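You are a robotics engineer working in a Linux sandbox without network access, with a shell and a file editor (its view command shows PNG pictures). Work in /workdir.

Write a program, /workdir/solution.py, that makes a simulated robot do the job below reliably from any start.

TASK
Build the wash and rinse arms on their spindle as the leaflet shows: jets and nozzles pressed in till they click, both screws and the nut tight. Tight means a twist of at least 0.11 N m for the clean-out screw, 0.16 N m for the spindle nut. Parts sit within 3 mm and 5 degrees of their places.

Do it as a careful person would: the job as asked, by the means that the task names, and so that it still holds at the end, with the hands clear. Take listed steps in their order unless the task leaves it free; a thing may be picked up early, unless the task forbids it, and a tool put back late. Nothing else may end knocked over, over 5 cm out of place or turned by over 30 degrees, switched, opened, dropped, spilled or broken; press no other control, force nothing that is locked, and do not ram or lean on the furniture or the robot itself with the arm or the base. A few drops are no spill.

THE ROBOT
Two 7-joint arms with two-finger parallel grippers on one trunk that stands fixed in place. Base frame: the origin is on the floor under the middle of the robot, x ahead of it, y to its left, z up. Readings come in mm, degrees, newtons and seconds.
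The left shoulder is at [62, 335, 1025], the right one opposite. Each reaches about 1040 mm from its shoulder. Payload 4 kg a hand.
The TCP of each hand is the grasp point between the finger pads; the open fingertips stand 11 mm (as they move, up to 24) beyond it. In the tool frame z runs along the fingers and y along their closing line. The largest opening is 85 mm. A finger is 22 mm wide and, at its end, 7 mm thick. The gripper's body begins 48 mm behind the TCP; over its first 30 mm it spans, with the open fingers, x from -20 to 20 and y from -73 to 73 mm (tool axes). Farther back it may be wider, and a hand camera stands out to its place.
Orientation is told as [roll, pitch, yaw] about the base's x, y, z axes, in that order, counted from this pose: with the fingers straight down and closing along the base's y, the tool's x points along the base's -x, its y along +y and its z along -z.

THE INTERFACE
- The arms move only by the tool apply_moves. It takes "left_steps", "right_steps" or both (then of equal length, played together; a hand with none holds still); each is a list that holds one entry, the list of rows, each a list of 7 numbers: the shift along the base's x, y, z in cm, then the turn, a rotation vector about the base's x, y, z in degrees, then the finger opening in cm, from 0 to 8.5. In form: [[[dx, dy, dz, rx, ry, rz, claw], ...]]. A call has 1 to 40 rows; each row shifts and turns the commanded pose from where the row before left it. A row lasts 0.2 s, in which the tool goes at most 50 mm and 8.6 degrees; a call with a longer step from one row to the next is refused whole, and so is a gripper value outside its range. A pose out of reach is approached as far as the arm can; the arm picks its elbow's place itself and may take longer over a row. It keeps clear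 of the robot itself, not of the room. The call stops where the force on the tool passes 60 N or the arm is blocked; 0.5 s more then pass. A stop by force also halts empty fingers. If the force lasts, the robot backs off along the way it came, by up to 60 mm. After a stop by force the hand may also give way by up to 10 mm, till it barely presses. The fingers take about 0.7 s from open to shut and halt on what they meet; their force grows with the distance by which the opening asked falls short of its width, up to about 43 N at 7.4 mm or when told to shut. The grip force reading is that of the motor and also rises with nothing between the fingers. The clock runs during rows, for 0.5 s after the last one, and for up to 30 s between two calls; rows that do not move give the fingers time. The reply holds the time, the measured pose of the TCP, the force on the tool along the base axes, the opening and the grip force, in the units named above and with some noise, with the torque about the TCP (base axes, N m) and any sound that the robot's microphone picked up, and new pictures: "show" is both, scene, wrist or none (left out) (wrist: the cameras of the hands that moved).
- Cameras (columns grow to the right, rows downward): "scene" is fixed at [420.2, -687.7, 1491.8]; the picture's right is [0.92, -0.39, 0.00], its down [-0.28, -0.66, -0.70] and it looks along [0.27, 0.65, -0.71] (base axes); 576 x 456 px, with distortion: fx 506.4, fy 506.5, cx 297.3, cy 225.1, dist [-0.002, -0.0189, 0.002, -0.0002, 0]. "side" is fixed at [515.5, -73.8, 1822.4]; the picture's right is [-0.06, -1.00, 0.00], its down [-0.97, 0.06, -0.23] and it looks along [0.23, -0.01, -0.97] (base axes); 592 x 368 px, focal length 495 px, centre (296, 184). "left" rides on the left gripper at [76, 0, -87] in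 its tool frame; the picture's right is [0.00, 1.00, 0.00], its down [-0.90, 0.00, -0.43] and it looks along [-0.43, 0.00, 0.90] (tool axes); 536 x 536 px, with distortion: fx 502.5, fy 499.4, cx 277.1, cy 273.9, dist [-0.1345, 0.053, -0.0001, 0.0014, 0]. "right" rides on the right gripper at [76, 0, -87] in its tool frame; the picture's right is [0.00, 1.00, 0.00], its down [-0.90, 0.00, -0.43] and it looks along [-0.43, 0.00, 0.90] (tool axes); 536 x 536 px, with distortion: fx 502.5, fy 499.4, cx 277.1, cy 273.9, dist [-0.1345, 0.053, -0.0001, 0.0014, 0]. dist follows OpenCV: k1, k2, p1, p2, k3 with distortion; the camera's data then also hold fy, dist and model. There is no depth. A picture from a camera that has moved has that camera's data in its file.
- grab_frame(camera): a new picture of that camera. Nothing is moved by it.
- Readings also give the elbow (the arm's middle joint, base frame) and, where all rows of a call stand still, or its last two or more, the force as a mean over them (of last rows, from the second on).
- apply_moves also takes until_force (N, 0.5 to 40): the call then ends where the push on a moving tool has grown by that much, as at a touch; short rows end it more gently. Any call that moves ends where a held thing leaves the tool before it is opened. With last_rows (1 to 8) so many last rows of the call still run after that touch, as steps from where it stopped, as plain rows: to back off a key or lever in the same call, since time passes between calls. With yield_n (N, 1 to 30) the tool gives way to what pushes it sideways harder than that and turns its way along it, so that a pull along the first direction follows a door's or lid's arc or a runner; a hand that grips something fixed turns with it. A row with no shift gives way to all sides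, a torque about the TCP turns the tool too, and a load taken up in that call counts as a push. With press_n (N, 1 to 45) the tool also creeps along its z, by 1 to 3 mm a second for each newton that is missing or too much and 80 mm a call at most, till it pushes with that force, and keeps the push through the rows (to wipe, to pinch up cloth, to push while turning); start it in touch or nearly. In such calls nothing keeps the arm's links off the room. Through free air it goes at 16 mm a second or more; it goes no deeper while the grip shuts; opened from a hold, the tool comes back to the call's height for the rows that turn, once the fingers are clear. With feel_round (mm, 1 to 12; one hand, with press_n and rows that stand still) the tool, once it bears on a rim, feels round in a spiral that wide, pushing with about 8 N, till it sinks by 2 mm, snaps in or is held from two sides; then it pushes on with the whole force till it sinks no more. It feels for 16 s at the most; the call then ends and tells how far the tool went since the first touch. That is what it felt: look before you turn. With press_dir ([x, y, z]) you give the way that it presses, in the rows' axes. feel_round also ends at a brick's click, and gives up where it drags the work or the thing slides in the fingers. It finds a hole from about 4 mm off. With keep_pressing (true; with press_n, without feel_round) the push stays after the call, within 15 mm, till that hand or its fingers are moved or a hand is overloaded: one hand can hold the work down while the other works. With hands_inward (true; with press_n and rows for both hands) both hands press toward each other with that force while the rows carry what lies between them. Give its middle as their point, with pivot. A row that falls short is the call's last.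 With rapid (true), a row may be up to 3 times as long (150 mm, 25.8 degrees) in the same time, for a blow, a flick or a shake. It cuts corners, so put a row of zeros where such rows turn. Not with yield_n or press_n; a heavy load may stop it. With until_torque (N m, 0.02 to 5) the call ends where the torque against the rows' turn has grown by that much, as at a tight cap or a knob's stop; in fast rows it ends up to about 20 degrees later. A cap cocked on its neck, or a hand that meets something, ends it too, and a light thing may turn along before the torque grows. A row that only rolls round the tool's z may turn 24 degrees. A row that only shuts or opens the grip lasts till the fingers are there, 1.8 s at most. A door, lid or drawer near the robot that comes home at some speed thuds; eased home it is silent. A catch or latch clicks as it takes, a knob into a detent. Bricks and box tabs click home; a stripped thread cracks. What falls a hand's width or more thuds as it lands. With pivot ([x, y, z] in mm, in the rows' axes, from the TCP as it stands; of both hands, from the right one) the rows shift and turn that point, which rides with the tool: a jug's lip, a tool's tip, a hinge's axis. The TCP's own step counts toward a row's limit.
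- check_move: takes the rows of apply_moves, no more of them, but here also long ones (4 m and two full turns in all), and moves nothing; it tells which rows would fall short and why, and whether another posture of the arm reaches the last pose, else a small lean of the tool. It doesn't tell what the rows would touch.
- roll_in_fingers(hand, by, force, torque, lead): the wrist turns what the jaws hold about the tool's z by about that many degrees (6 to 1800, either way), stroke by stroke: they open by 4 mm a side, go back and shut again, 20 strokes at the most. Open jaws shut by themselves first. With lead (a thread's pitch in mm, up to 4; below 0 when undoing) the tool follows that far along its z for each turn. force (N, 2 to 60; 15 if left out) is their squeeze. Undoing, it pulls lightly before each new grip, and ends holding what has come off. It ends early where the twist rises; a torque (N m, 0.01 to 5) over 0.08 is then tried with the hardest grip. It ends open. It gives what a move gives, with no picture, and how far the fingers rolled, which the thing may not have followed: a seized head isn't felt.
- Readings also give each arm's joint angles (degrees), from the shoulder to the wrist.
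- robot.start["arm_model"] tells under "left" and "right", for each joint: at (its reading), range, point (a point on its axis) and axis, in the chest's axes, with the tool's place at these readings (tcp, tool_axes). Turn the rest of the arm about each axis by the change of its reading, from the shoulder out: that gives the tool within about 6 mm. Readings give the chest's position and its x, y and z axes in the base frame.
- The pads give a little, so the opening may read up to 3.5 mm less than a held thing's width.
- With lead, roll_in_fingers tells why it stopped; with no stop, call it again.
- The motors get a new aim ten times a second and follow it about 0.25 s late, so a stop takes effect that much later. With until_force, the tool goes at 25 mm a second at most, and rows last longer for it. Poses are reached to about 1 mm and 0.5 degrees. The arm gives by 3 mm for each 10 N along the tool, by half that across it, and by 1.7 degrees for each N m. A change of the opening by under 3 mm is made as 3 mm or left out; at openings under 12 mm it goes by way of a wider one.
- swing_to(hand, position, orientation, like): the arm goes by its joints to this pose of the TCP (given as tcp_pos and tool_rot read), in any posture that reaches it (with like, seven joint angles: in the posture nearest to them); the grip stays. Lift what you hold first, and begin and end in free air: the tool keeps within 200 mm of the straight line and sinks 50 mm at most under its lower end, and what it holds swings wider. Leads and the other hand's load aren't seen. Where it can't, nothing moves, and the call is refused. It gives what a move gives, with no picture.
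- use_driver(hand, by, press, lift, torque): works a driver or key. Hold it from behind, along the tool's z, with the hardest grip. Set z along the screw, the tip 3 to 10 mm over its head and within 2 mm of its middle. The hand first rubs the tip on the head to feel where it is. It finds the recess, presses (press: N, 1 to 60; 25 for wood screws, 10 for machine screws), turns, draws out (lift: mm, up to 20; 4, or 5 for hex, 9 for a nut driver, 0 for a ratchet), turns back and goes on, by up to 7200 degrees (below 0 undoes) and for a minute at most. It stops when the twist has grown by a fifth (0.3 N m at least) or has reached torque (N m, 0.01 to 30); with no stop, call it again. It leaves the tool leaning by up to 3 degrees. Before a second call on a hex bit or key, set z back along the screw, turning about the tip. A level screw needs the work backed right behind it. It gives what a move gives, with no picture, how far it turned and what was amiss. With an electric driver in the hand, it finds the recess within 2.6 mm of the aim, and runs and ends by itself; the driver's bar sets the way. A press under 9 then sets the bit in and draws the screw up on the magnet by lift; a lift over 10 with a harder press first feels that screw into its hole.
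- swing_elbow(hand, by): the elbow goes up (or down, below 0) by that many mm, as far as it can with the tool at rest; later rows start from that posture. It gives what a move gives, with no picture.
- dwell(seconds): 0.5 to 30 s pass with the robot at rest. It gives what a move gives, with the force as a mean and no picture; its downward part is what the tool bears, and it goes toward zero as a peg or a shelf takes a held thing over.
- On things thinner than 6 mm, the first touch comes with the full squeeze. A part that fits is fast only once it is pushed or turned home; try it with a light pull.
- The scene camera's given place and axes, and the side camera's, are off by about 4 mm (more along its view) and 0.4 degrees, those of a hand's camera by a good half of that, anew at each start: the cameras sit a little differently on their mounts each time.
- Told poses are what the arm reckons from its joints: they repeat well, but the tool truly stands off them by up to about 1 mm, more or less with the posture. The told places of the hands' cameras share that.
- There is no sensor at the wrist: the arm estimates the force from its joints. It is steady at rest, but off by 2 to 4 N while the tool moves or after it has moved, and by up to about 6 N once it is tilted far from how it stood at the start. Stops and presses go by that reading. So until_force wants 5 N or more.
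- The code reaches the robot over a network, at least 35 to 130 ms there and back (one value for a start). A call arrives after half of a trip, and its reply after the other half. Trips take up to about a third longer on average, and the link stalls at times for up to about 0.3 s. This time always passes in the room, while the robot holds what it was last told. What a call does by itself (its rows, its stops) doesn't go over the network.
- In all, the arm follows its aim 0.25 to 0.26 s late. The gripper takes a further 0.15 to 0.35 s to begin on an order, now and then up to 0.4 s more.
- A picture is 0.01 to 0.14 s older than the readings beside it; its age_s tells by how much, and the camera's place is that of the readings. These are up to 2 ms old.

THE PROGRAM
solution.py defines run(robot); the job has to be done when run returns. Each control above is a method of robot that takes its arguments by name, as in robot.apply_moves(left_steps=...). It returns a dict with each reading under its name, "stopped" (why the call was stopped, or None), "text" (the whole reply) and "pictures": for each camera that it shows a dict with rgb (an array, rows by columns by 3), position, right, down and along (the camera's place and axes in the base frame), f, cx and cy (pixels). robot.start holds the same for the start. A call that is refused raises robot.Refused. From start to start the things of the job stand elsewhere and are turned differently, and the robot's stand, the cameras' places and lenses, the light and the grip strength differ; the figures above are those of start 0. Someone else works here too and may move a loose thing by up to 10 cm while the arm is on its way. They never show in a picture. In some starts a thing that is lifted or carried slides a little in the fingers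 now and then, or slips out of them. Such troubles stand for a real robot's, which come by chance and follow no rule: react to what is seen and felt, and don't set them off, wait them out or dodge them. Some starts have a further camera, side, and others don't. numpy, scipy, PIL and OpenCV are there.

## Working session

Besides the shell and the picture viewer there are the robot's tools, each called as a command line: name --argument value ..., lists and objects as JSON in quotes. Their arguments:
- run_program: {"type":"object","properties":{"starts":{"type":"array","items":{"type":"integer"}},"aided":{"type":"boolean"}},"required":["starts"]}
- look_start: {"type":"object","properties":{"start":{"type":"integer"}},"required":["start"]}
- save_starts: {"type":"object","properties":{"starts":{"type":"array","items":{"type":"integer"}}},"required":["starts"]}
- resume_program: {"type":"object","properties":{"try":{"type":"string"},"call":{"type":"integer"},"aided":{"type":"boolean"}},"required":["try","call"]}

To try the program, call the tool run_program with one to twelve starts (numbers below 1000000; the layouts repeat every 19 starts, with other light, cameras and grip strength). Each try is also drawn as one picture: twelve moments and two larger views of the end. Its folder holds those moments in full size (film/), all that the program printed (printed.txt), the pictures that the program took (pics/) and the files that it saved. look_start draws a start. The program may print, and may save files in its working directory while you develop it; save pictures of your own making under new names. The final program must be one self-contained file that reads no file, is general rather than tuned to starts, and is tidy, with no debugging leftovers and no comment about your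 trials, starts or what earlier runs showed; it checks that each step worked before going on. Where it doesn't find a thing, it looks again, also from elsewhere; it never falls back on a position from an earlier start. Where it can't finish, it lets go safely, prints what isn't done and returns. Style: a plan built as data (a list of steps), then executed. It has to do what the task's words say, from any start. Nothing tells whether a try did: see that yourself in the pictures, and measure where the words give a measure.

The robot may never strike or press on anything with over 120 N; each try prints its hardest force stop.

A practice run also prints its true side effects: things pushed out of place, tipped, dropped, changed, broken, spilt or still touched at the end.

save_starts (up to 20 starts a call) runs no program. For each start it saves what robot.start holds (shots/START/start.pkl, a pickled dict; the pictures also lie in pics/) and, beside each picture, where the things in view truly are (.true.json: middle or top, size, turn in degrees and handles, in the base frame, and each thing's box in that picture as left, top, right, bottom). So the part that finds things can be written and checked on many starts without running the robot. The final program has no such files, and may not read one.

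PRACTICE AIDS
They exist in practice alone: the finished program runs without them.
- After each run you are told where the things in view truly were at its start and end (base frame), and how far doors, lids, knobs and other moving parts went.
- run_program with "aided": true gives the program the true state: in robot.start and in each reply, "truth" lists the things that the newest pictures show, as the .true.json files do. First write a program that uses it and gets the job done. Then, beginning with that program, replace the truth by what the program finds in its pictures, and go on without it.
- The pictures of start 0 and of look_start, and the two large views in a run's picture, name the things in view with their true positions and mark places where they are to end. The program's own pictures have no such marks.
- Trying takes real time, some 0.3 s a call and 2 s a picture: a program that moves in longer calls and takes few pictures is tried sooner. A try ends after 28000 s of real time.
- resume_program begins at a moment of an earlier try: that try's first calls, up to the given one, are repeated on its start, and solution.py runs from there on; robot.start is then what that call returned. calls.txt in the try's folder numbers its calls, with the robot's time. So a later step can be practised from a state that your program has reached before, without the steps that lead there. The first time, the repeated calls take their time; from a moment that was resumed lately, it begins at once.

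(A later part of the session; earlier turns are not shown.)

View /workdir/v/m1.png

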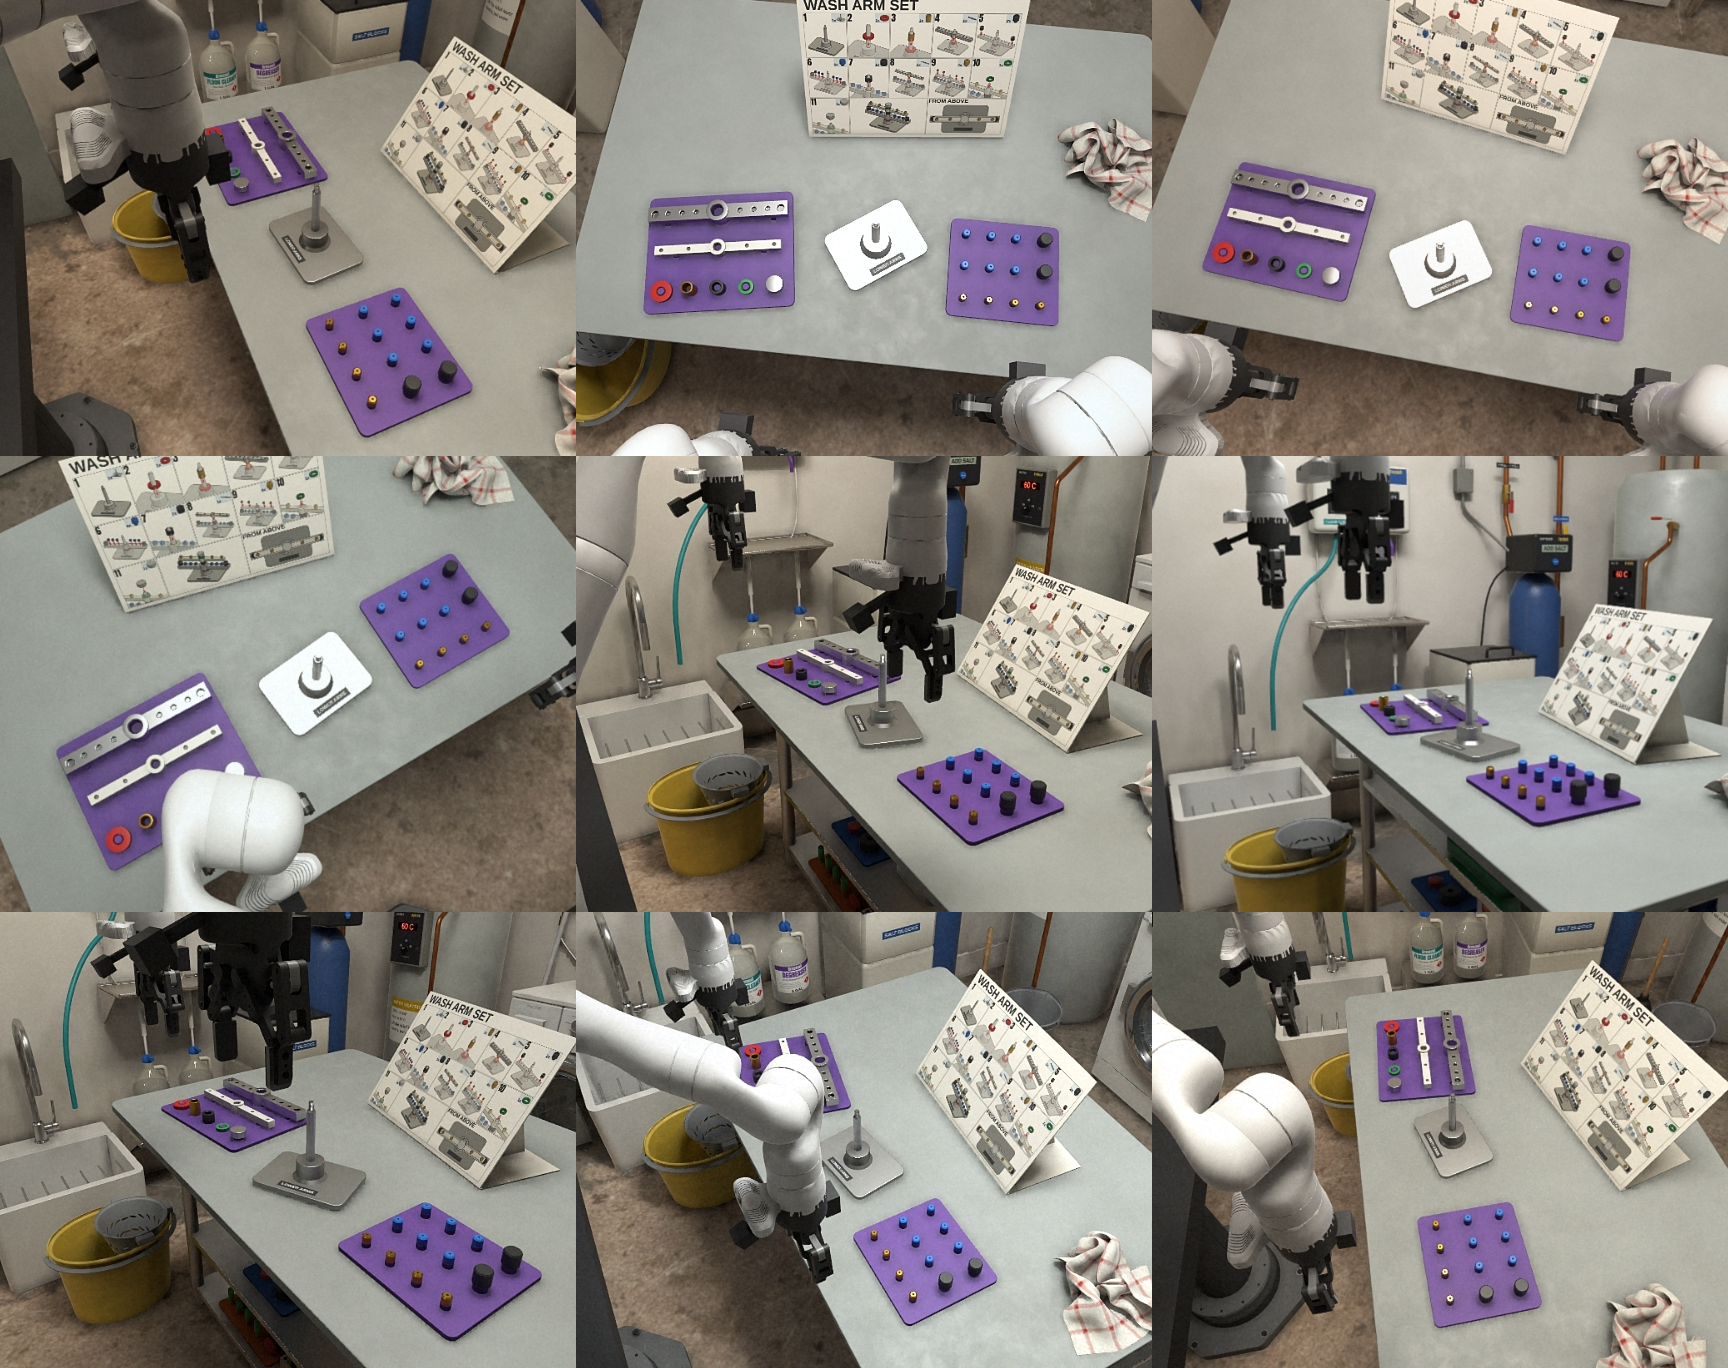

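View /workdir/v/m2.png

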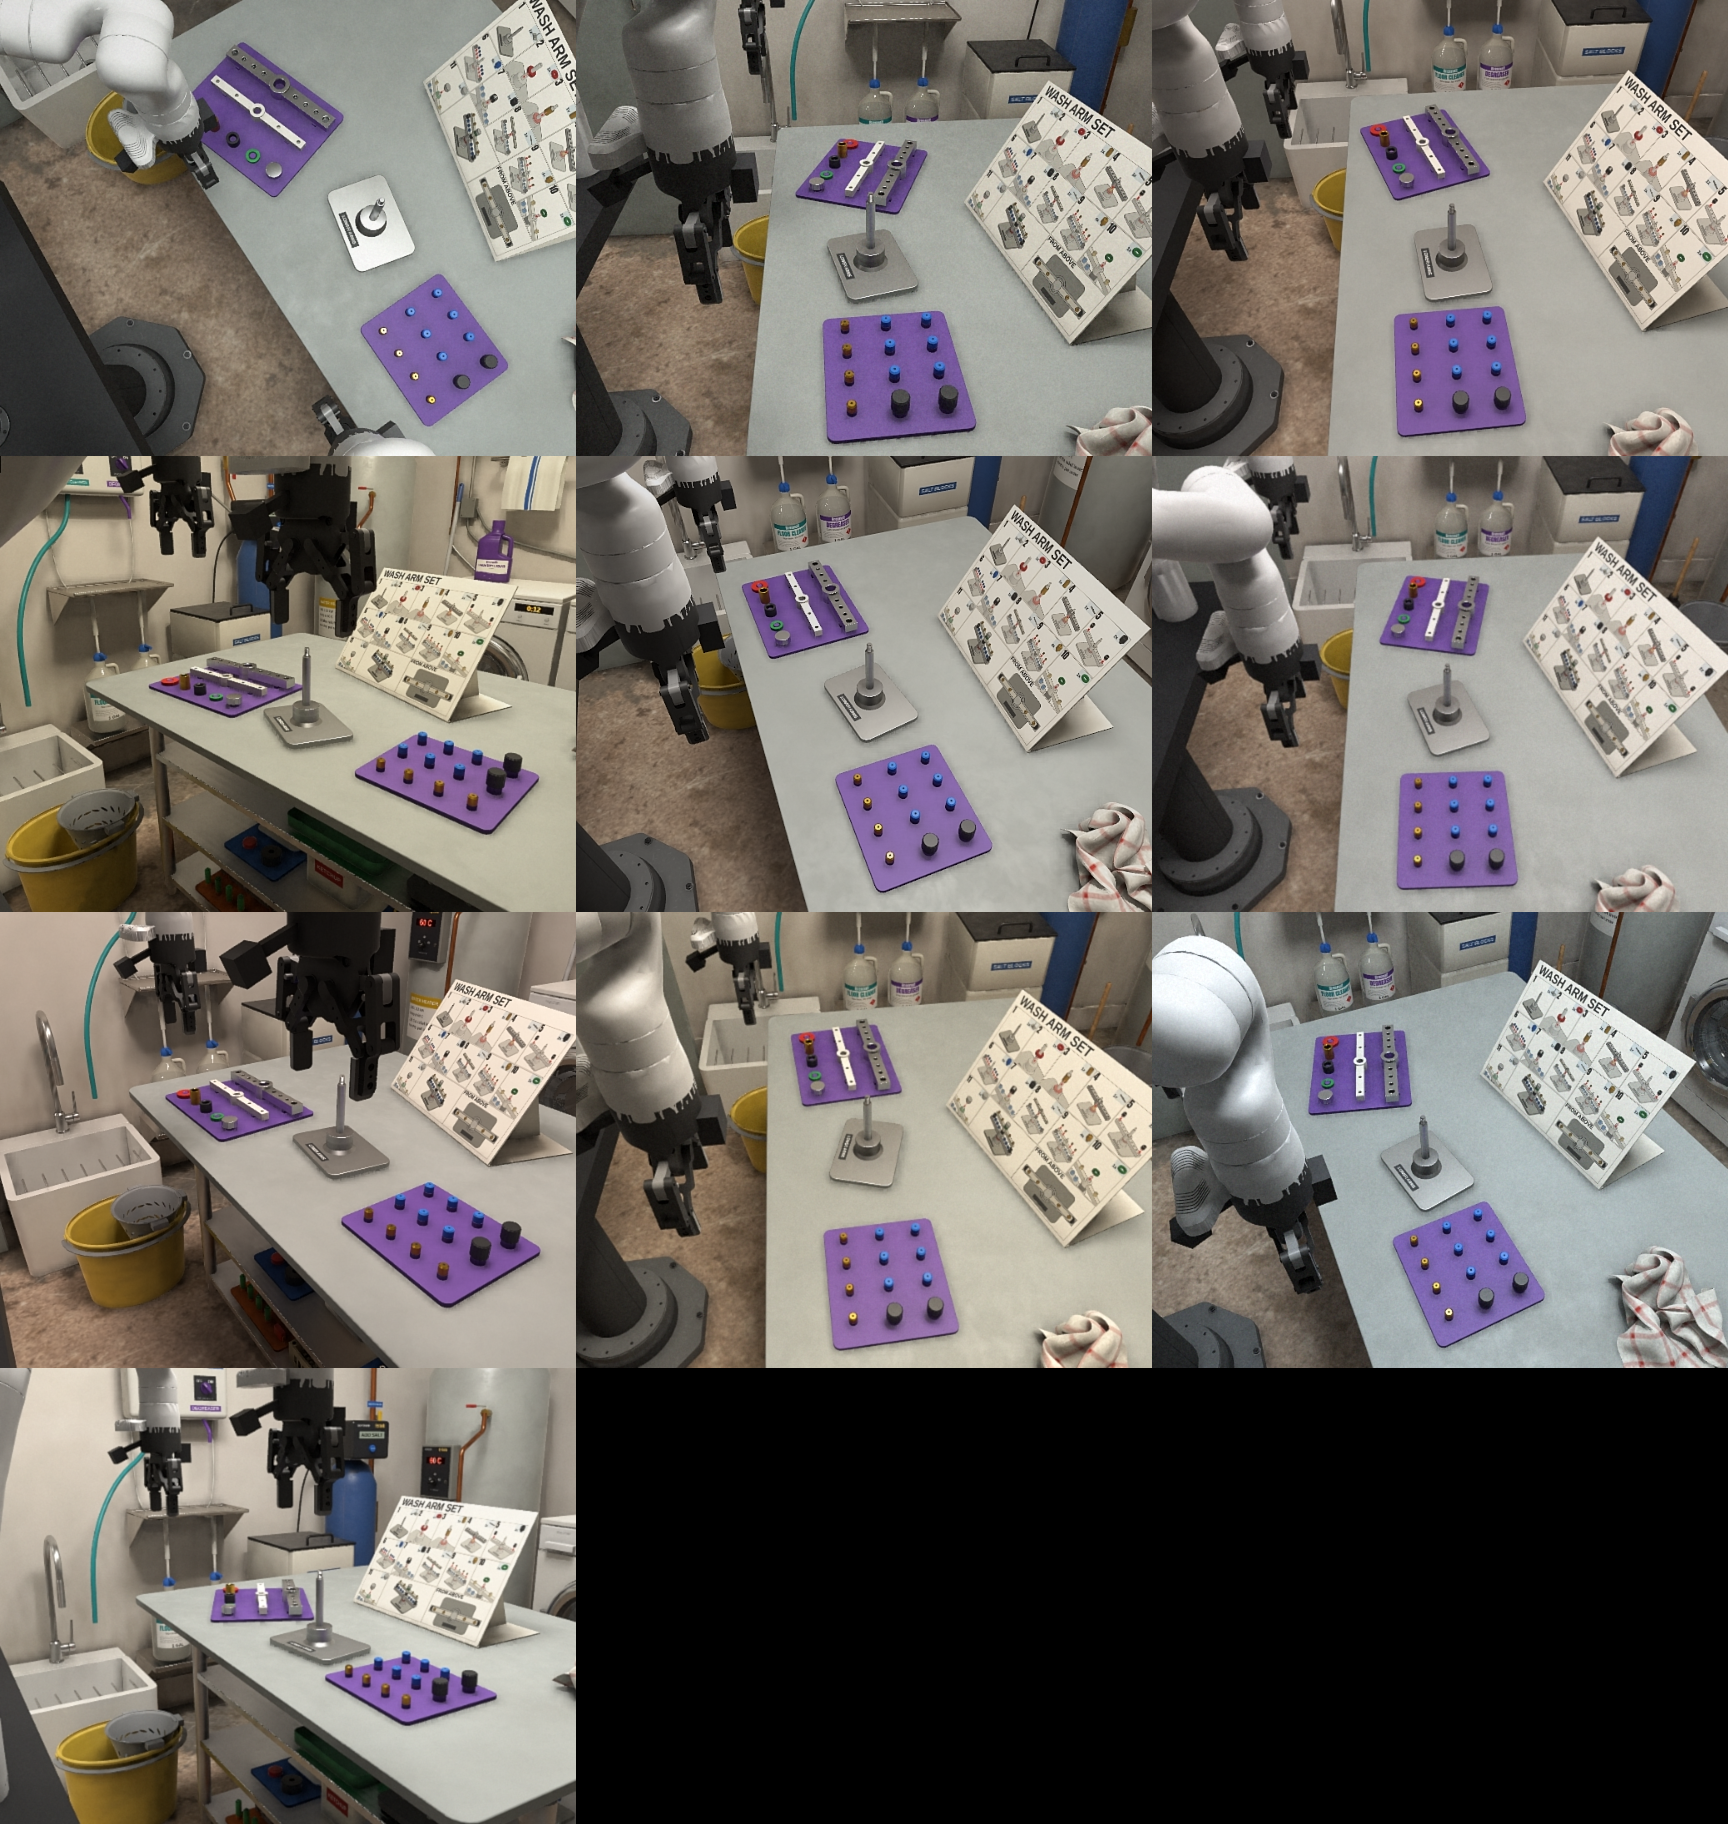

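```bash
cd /workdir; cat > geo.py <<'E'
import numpy as np, cv2, json, pickle
def ray(p,u,v):
    K=np.array([[p['f'],0,p['cx']],[0,p.get('fy',p['f']),p['cy']],[0,0,1.]])
    d=np.array(p.get('dist',[0]*5),float)
    x,y=cv2.undistortPoints(np.array([[[u,v]]],float),K,d)[0,0]
    return np.array(p['right'])*x+np.array(p['down'])*y+np.array(p['along'])
def onz(p,u,v,z):
    r=ray(p,u,v);o=np.array(p['position']);return o+r*(z-o[2])/r[2]
def tri(obs):
    A=np.zeros((3,3));b=np.zeros(3)
    for p,u,v in obs:
        r=ray(p,u,v);r/=np.linalg.norm(r);M=np.eye(3)-np.outer(r,r);A+=M;b+=M@np.array(p['position'])
    return np.linalg.solve(A,b)
E
python3 -c "
from geo import *
s=pickle.load(open('shots/0/start.pkl','rb'))['pictures']
print(onz(s['side'],188,96,740),onz(s['side'],367,82,740))
print(onz(s['scene'],382,155,740),onz(s['scene'],494,273,740))
s1=pickle.load(open('shots/8/start.pkl','rb'))['pictures']
print(tri([(s['scene'],455,37),(s1['scene'],1603-1152,961-912)]))
"

```

```text
[991.56415901 152.25058744 740.        ] [1002.80368711 -269.36799116  740.        ]
[988.61234538 134.8707751  740.        ] [1004.00934836 -268.43741238  740.        ]
[1103.42485402  120.00027263 1033.52597491]
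```

```bash
cd /workdir; cat > lib0.py <<'E'
import numpy as np, cv2, pickle
from scipy.spatial.transform import Rotation as Rot
R0=np.diag([-1.,1.,-1.])
def rmat(rpy): return Rot.from_euler('xyz',rpy,degrees=True).as_matrix()@R0
CAM=np.array([76.,0,-87]); ALONG=np.array([-0.43,0,0.903])
class B:
    def __init__(s,robot):
        s.robot=robot; s.r=robot.start; s.claw={'left':8.5,'right':8.5}; s.n=0
    def pos(s,h): return np.array(s.r[h+'_tcp_pos'],float)
    def R(s,h): return rmat(s.r[h+'_tool_rot'])
    def go(s,h,p,R=None,claw=None,step=45,**kw):
        if claw is not None: s.claw[h]=claw
        d=np.array(p,float)-s.pos(h)
        rv=np.zeros(3) if R is None else Rot.from_matrix(R@s.R(h).T).as_rotvec(degrees=True)
        n=int(max(1,np.ceil(np.linalg.norm(d)/step),np.ceil(np.linalg.norm(rv)/8)))
        rows=[[*(d/n/10),*(rv/n),s.claw[h]]]*n
        rows=[[float(x) for x in r] for r in rows]
        s.r=s.robot.apply_moves(**{h+'_steps':[rows]},**kw)
        print(h,'go',np.round(p,1),'->',s.r[h+'_tcp_pos'],s.r[h+'_tool_rot'],s.r['stopped'],s.r[h+'_ft_force'],s.r['clock'])
        return s.r
    def snap(s,cam,name):
        r=s.robot.grab_frame(camera=cam); p=r['pictures'][cam]
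        cv2.imwrite(name+'.png',p['rgb'][...,::-1]); pickle.dump(r,open(name+'.pkl','wb'))
        return p
    def look(s,h,target,dist,rpy,name):
        R=rmat(rpy); cam=np.array(target,float)-R@ALONG*dist
        s.go(h,cam-R@CAM,R); return s.snap(h,name)
E
cat > t1.py <<'E'
def run(robot):
    b=B(robot)
    def leaf(u,v): return np.array([990,145,740.])+u*np.array([13,-414,0.])+v*np.array([113,0,293.])
    b.go('left',[500,300,1050])
    b.go('right',[700,-200,1050],rmat([0,-40,0]))
    for j,v in enumerate([0.8,0.52,0.24]):
        for i,u in enumerate([0.85,0.62]):
            b.look('right',leaf(u,v),200,[0,-42,0],f'leaf_{j}_{3-i}')
        b.go('right',b.pos('right')+[-30,0,0])
    b.go('right',b.pos('right')+[-30,0,180])
    b.go('right',[500,-350,1050],rmat([0,0,0]))
    b.go('left',[700,150,1050],rmat([0,-40,0]))
    for j,v in enumerate([0.8,0.52,0.24]):
        for i,u in enumerate([0.15,0.38]):
            b.look('left',leaf(u,v),200,[0,-42,0],f'leaf_{j}_{i}')
    b.go('left',b.pos('left')+[-30,0,180])
    b.go('left',[650,250,1000],rmat([0,0,0]))
    b.look('left',[640,330,755],170,[0,0,0],'p0')
    b.look('left',[640,190,755],170,[0,0,0],'p1')
    b.look('left',[740,170,765],190,[0,0,0],'p2')
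    b.look('left',[740,245,765],190,[0,0,0],'p3')
    b.look('left',[740,330,765],190,[0,0,0],'p4')
    b.look('left',[700,245,765],380,[0,25,0],'p5')
    b.go('left',[550,250,1050],rmat([0,0,0]))
    b.look('right',[725,-340,760],280,[0,0,0],'p6')
    b.look('right',[725,-390,760],170,[0,0,0],'p7')
    b.look('right',[660,-290,760],160,[0,0,0],'p8')
    b.go('right',[600,-200,1000])
    b.look('right',[719,-73,850],230,[0,-20,0],'p9')
    b.look('right',[719,-73,800],330,[0,25,0],'p10')
    print(b.r['text'])
E
cat lib0.py t1.py > solution.py
```

```text
(no output)
```

run_program --starts '[0]' --aided true

```text
start 0: the program ran to its end; ended at 68 s after 58 calls; force stops 0; side effects: none; picture: runs/002_start0/film.png
truly, at the start (base frame, mm): spindle stand middle [719.0, -73.0, 820.0], turned -85.0 degrees; thrust washer middle [633.0, 357.0, 752.0], turned -90.0 degrees; bearing bush middle [634.0, 299.0, 765.0], turned -90.0 degrees; wash arm middle [788.0, 246.0, 764.0], turned -90.0 degrees; arm spacer middle [634.0, 245.0, 759.0], turned -90.0 degrees; rinse arm middle [714.0, 245.0, 760.0], turned -90.0 degrees; top washer middle [634.0, 191.0, 752.0], turned -90.0 degrees; clean-out screw middle [790.0, -420.0, 765.0], turned -90.0 degrees; clean-out screw middle [725.0, -420.0, 765.0], turned -90.0 degrees; wash jet middle [790.0, -265.0, 759.0], turned -90.0 degrees; wash jet middle [790.0, -315.0, 759.0], turned -90.0 degrees; wash jet middle [790.0, -365.0, 759.0], turned -90.0 degrees; wash jet middle [725.0, -265.0, 759.0], turned -90.0 degrees; wash jet middle [725.0, -315.0, 759.0], turned -90.0 degrees; wash jet middle [725.0, -365.0, 759.0], turned -90.0 degrees; rinse nozzle middle [660.0, -265.0, 758.0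], turned -90.0 degrees
truly, at the end (base frame, mm): spindle stand middle [719.0, -73.0, 820.0], turned -85.0 degrees; thrust washer middle [633.0, 357.0, 752.0], turned -90.0 degrees; bearing bush middle [634.0, 299.0, 765.0], turned -90.0 degrees; wash arm middle [788.0, 246.0, 764.0], turned -90.0 degrees; arm spacer middle [634.0, 245.0, 759.0], turned -90.0 degrees; rinse arm middle [714.0, 245.0, 760.0], turned -90.0 degrees; top washer middle [634.0, 191.0, 752.0], turned -90.0 degrees; clean-out screw middle [790.0, -420.0, 765.0], turned -90.0 degrees; clean-out screw middle [725.0, -420.0, 765.0], turned -90.0 degrees; wash jet middle [790.0, -265.0, 759.0], turned -90.0 degrees; wash jet middle [790.0, -315.0, 759.0], turned -90.0 degrees; wash jet middle [790.0, -365.0, 759.0], turned -90.0 degrees; wash jet middle [725.0, -265.0, 759.0], turned -90.0 degrees; wash jet middle [725.0, -315.0, 759.0], turned -90.0 degrees; wash jet middle [725.0, -365.0, 759.0], turned -90.0 degrees; rinse nozzle middle [660.0, -265.0, 758.0], turned -90.0 degrees
4] 36.0
left go [952.  -12.3 873.2] -> [948.9, 62.5, 875.2] [-0.5, -42.3, 0.4] None [-0.9, 1.1, -1.6] 37.2
left go [ 918.9   62.5 1055.2] -> [927.1, 63.3, 994.5] [-0.3, -42.8, -0.1] None [-0.5, 0.6, -1.4] 40.4
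left go [ 650  250 1000] -> [650.4, 249.6, 1000.2] [-0.1, -0.1, 0.0] None [-0.2, -2.8, -1.0] 43.7
left go [642.9 330.  821.5] -> [642.9, 330.3, 821.9] [-0.1, 0.1, 0.0] None [-1.9, 0.8, -3.3] 46.1
left go [642.9 190.  821.5] -> [642.8, 190.6, 821.2] [0.1, 0.1, 0.0] None [-0.4, -0.4, -0.8] 47.6
left go [734.3 170.  849.6] -> [734.3, 169.3, 850.1] [-0.1, 0.2, 0.1] None [-1.2, 1.6, -4.3] 48.9
left go [734.3 245.  849.6] -> [734.0, 245.3, 849.1] [0.1, -0.1, 0.1] None [0.6, -0.3, -3.2] 50.1
left go [734.3 330.  849.6] -> [734.6, 329.5, 850.0] [-0.1, 0.0, 0.0] None [-1.0, -0.4, 0.1] 51.4
left go [ 729.   245.  1034.1] -> [733.1, 306.6, 900.0] [-0.2, 6.7, -0.2] None [0.7, 1.4, -1.6] 53.4
left go [ 550  250 1050] -> [549.3, 250.0, 1050.7] [0.1, -0.1, 0.1] None [-0.5, -0.8, -2.4] 55.7
right go [ 680.6 -340.   925.8] -> [679.8, -341.3, 926.7] [0.1, 0.0, -0.1] None [-1.0, -1.5, -1.9] 58.0
right go [ 727.9 -390.   826.5] -> [728.0, -390.3, 826.2] [-0.2, 0.2, 0.3] None [-0.7, -1.7, 0.0] 59.4
right go [ 667.2 -290.   817.5] -> [667.2, -288.5, 815.8] [0.2, -0.1, 0.1] None [-0.5, -1.2, -0.5] 61.5
right go [ 600 -200 1000] -> [599.8, -199.8, 1000.4] [0.1, -0.2, 0.1] None [0.7, -2.1, -1.0] 63.2
right go [656.2 -73.  955.6] -> [657.0, -74.2, 955.7] [0.3, -19.7, -0.2] None [0.3, -1.4, 0.0] 65.3
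right go [ 748.4  -73.  1019.1] -> [695.7, -72.6, 984.1] [-0.1, -0.4, 0.0] None [0.2, -0.5, 0.6] 68.0
clock: 68.0
left_tcp_pos: [549.8, 249.9, 1050.1]
left_tool_rot: [0.0, 0.2, 0.1]
left_ft_force: [-2.7, 1.9, -1.2]
left_torque: [-0.4, -0.59, 0.05]
left_grip_width: 85.0
left_gripper_force: 0.0
left_joint angles: [-14.7, 32.3, -43.8, 70.5, 21.7, 85.5, 153.8]
left_elbow: [271.9, 393.0, 1382.9]
right_tcp_pos: [695.7, -72.6, 984.1]
right_tool_rot: [-0.1, -0.4, 0.0]
right_ft_force: [0.2, -0.5, 0.6]
right_torque: [0.04, 0.04, -0.15]
right_grip_width: 85.0
right_gripper_force: 0.1
right_joint angles: [21.9, 69.0, -51.6, 1.3, 51.4, 109.9, 157.0]
right_elbow: [426.0, -190.9, 1180.0]
right hand out of reach, approached as far as the arm can: row 3 (row 3: joint 4 at its end (1 is at the shoulder); short by 7.0 mm and 3.0 degrees)
right joints allow a turn about the tool's z of: [330.0, -10.0]
chest position: [-0.1, 0.1, 1024.7]
chest axes: [[1.0, 0.0, 0.0], [0.0, 1.0, 0.0], [0.0, 0.0, 1.0]]
```

```bash
cd /workdir; ls runs/002_start0 runs/002_start0/*/ | head -120; cat runs/002_start0/printed.txt | head -40; head -20 runs/002_start0/calls.txt
```

```text
runs/002_start0:
calls.txt
film
film.png
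leaf_0_0.pkl
leaf_0_0.png
leaf_0_1.pkl
leaf_0_1.png
leaf_0_2.pkl
leaf_0_2.png
leaf_0_3.pkl
leaf_0_3.png
leaf_1_0.pkl
leaf_1_0.png
leaf_1_1.pkl
leaf_1_1.png
leaf_1_2.pkl
leaf_1_2.png
leaf_1_3.pkl
leaf_1_3.png
leaf_2_0.pkl
leaf_2_0.png
leaf_2_1.pkl
leaf_2_1.png
leaf_2_2.pkl
leaf_2_2.png
leaf_2_3.pkl
leaf_2_3.png
p0.pkl
p0.png
p1.pkl
p1.png
p10.pkl
p10.png
p2.pkl
p2.png
p3.pkl
p3.png
p4.pkl
p4.png
p5.pkl
p5.png
p6.pkl
p6.png
p7.pkl
p7.png
p8.pkl
p8.png
p9.pkl
p9.png
pics
printed.txt
solution.py

runs/002_start0/film/:
00_0s.png
01_5s.png
02_11s.png
03_17s.png
04_25s.png
05_31s.png
06_44s.png
07_49s.png
08_56s.png
09_61s.png
10_68s.png
11_68s.png

runs/002_start0/pics/:
000_left.json
000_left.png
000_right.json
000_right.png
000_scene.json
000_scene.png
000_side.json
000_side.png
005_right.json
005_right.png
007_right.json
007_right.png
011_right.json
011_right.png
013_right.json
013_right.png
017_right.json
017_right.png
019_right.json
019_right.png
027_left.json
027_left.png
029_left.json
029_left.png
031_left.json
031_left.png
033_left.json
033_left.png
036_left.json
036_left.png
038_left.json
038_left.png
043_left.json
043_left.png
045_left.json
045_left.png
048_left.json
048_left.png
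050_left.json
050_left.png
052_left.json
052_left.png
054_left.json
054_left.png
058_right.json
058_right.png
060_right.json
060_right.png
063_right.json
063_right.png
066_right.json
left go [ 500  300 1050] -> [499.7, 300.0, 1050.1] [0.3, -0.1, -0.3] None [-0.4, -0.8, -1.0] 2.5
right go [ 700 -200 1050] -> [700.7, -200.1, 1050.7] [0.1, -39.9, 0.2] None [-0.1, -1.9, -0.1] 5.1
right go [1021.4 -206.9 1037.3] -> [947.3, -203.7, 1038.6] [0.0, -41.8, 0.1] None [-0.9, -1.0, -1.1] 8.6
right go [1018.4 -111.7 1037.3] -> [948.4, -201.9, 1038.5] [-0.1, -42.0, 0.1] None [-0.9, -1.6, 0.0] 9.6
right go [ 918.4 -201.9 1038.5] -> [918.8, -202.7, 1038.5] [-0.1, -42.0, 0.1] None [-0.7, -2.1, 0.1] 11.0
right go [ 989.7 -206.9  955.2] -> [969.0, -205.0, 977.5] [0.1, -42.2, -0.2] None [-2.0, -2.0, 0.2] 12.4
right go [ 986.8 -111.7  955.2] -> [969.9, -195.9, 974.3] [0.2, -42.5, 0.0] None [-0.5, -1.1, 0.1] 13.5
right go [ 939.9 -195.9  974.3] -> [939.4, -195.5, 973.6] [0.2, -42.5, 0.1] None [-1.6, -2.0, 1.0] 14.9
right go [ 958.1 -206.9  873.2] -> [957.8, -205.7, 872.9] [0.2, -42.2, -0.3] None [-1.4, -1.6, 0.1] 16.8
right go [ 955.1 -111.7  873.2] -> [955.5, -112.5, 873.5] [-0.2, -42.0, 0.0] None [-1.1, -1.6, 0.5] 18.2
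right go [ 925.5 -112.5  873.5] -> [925.3, -112.6, 873.2] [-0.3, -42.1, 0.0] None [-0.7, -1.4, -0.2] 19.3
right go [ 895.3 -112.6 1053.2] -> [895.9, -113.8, 1053.1] [-0.2, -41.9, 0.0] None [-1.0, -1.2, 0.7] 21.6
right go [ 500 -350 1050] -> [500.1, -348.9, 1050.2] [0.1, 0.0, -0.1] None [-0.5, -0.7, 0.4] 25.2
left go [ 700  150 1050] -> [699.4, 149.1, 1049.3] [-0.2, -39.8, -0.1] None [0.0, 0.1, -1.3] 27.1
left go [1012.3   82.9 1037.3] -> [922.5, 103.8, 1040.5] [-0.3, -42.1, 0.3] None [0.4, -1.4, 1.3] 30.6
left go [1015.3  -12.3 1037.3] -> [923.2, 102.2, 1040.6] [-0.4, -42.3, 0.4] None [-1.2, -1.2, -1.4] 31.8
left go [980.6  82.9 955.2] -> [927.5, 100.3, 1031.1] [-0.5, -42.6, 0.4] None [0.0, 1.3, -2.9] 33.1
left go [983.6 -12.3 955.2] -> [929.1, 95.8, 1026.6] [0.0, -42.9, 0.0] None [-0.1, 2.4, -2.1] 34.4
left go [949.   82.9 873.2] -> [947.5, 83.9, 861.8] [-0.1, -41.6, 0.1] None [0.3, 0.2, -2.4] 36.0
left go [952.  -12.3 873.2] -> [948.9, 62.5, 875.2] [-0.5, -42.3, 0.4] None [-0.9, 1.1, -1.6] 37.2
left go [ 918.9   62.5 1055.2] -> [927.1, 63.3, 994.5] [-0.3, -42.8, -0.1] None [-0.5, 0.6, -1.4] 40.4
left go [ 650  250 1000] -> [650.4, 249.6, 1000.2] [-0.1, -0.1, 0.0] None [-0.2, -2.8, -1.0] 43.7
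left go [642.9 330.  821.5] -> [642.9, 330.3, 821.9] [-0.1, 0.1, 0.0] None [-1.9, 0.8, -3.3] 46.1
left go [642.9 190.  821.5] -> [642.8, 190.6, 821.2] [0.1, 0.1, 0.0] None [-0.4, -0.4, -0.8] 47.6
left go [734.3 170.  849.6] -> [734.3, 169.3, 850.1] [-0.1, 0.2, 0.1] None [-1.2, 1.6, -4.3] 48.9
left go [734.3 245.  849.6] -> [734.0, 245.3, 849.1] [0.1, -0.1, 0.1] None [0.6, -0.3, -3.2] 50.1
left go [734.3 330.  849.6] -> [734.6, 329.5, 850.0] [-0.1, 0.0, 0.0] None [-1.0, -0.4, 0.1] 51.4
left go [ 729.   245.  1034.1] -> [733.1, 306.6, 900.0] [-0.2, 6.7, -0.2] None [0.7, 1.4, -1.6] 53.4
left go [ 550  250 1050] -> [549.3, 250.0, 1050.7] [0.1, -0.1, 0.1] None [-0.5, -0.8, -2.4] 55.7
right go [ 680.6 -340.   925.8] -> [679.8, -341.3, 926.7] [0.1, 0.0, -0.1] None [-1.0, -1.5, -1.9] 58.0
right go [ 727.9 -390.   826.5] -> [728.0, -390.3, 826.2] [-0.2, 0.2, 0.3] None [-0.7, -1.7, 0.0] 59.4
right go [ 667.2 -290.   817.5] -> [667.2, -288.5, 815.8] [0.2, -0.1, 0.1] None [-0.5, -1.2, -0.5] 61.5
right go [ 600 -200 1000] -> [599.8, -199.8, 1000.4] [0.1, -0.2, 0.1] None [0.7, -2.1, -1.0] 63.2
right go [656.2 -73.  955.6] -> [657.0, -74.2, 955.7] [0.3, -19.7, -0.2] None [0.3, -1.4, 0.0] 65.3
right go [ 748.4  -73.  1019.1] -> [695.7, -72.6, 984.1] [-0.1, -0.4, 0.0] None [0.2, -0.5, 0.6] 68.0
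clock: 68.0
left_tcp_pos: [549.8, 249.9, 1050.1]
left_tool_rot: [0.0, 0.2, 0.1]
left_ft_force: [-2.7, 1.9, -1.2]
left_torque: [-0.4, -0.59, 0.05]
1 2.5 s apply_moves
2 5.1 s apply_moves
3 8.6 s apply_moves
4 8.7 s grab_frame
5 9.6 s apply_moves
6 9.7 s grab_frame
7 11.0 s apply_moves
8 12.4 s apply_moves
9 12.5 s grab_frame
10 13.5 s apply_moves
11 13.6 s grab_frame
12 14.9 s apply_moves
13 16.8 s apply_moves
14 16.9 s grab_frame
15 18.2 s apply_moves
16 18.3 s grab_frame
17 19.3 s apply_moves
18 21.6 s apply_moves
19 25.2 s apply_moves
20 27.1 s apply_moves
```

```bash
cd /workdir; cat > rect.py <<'E'
from geo import *
import glob
def proj(p,P):
    P=np.asarray(P,float);d=P-np.array(p['position']);z=d@np.array(p['along']);x=d@np.array(p['right'])/z;y=d@np.array(p['down'])/z
    k=p.get('dist',[0]*5);r2=x*x+y*y;g=1+k[0]*r2+k[1]*r2*r2
    xd=x*g+2*k[2]*x*y+k[3]*(r2+2*x*x);yd=y*g+k[2]*(r2+2*y*y)+2*k[3]*x*y
    return np.stack([p['f']*xd+p['cx'],p.get('fy',p['f'])*yd+p['cy']],-1)
E
python3 -c "
import cv2,numpy as np
for j in range(3):
  ims=[cv2.rotate(cv2.imread(f'runs/002_start0/leaf_{j}_{i}.png'),cv2.ROTATE_180) for i in (0,3)]
  cv2.imwrite(f'v/l{j}.png',cv2.resize(np.hstack(ims),None,fx=1.7,fy=1.7,interpolation=cv2.INTER_CUBIC))
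ims=[cv2.rotate(cv2.imread(f'runs/002_start0/leaf_2_{i}.png'),cv2.ROTATE_180) for i in (1,2)]
cv2.imwrite(f'v/l3.png',cv2.resize(np.hstack(ims),None,fx=1.7,fy=1.7,interpolation=cv2.INTER_CUBIC))
"
```

```text
(no output)
```

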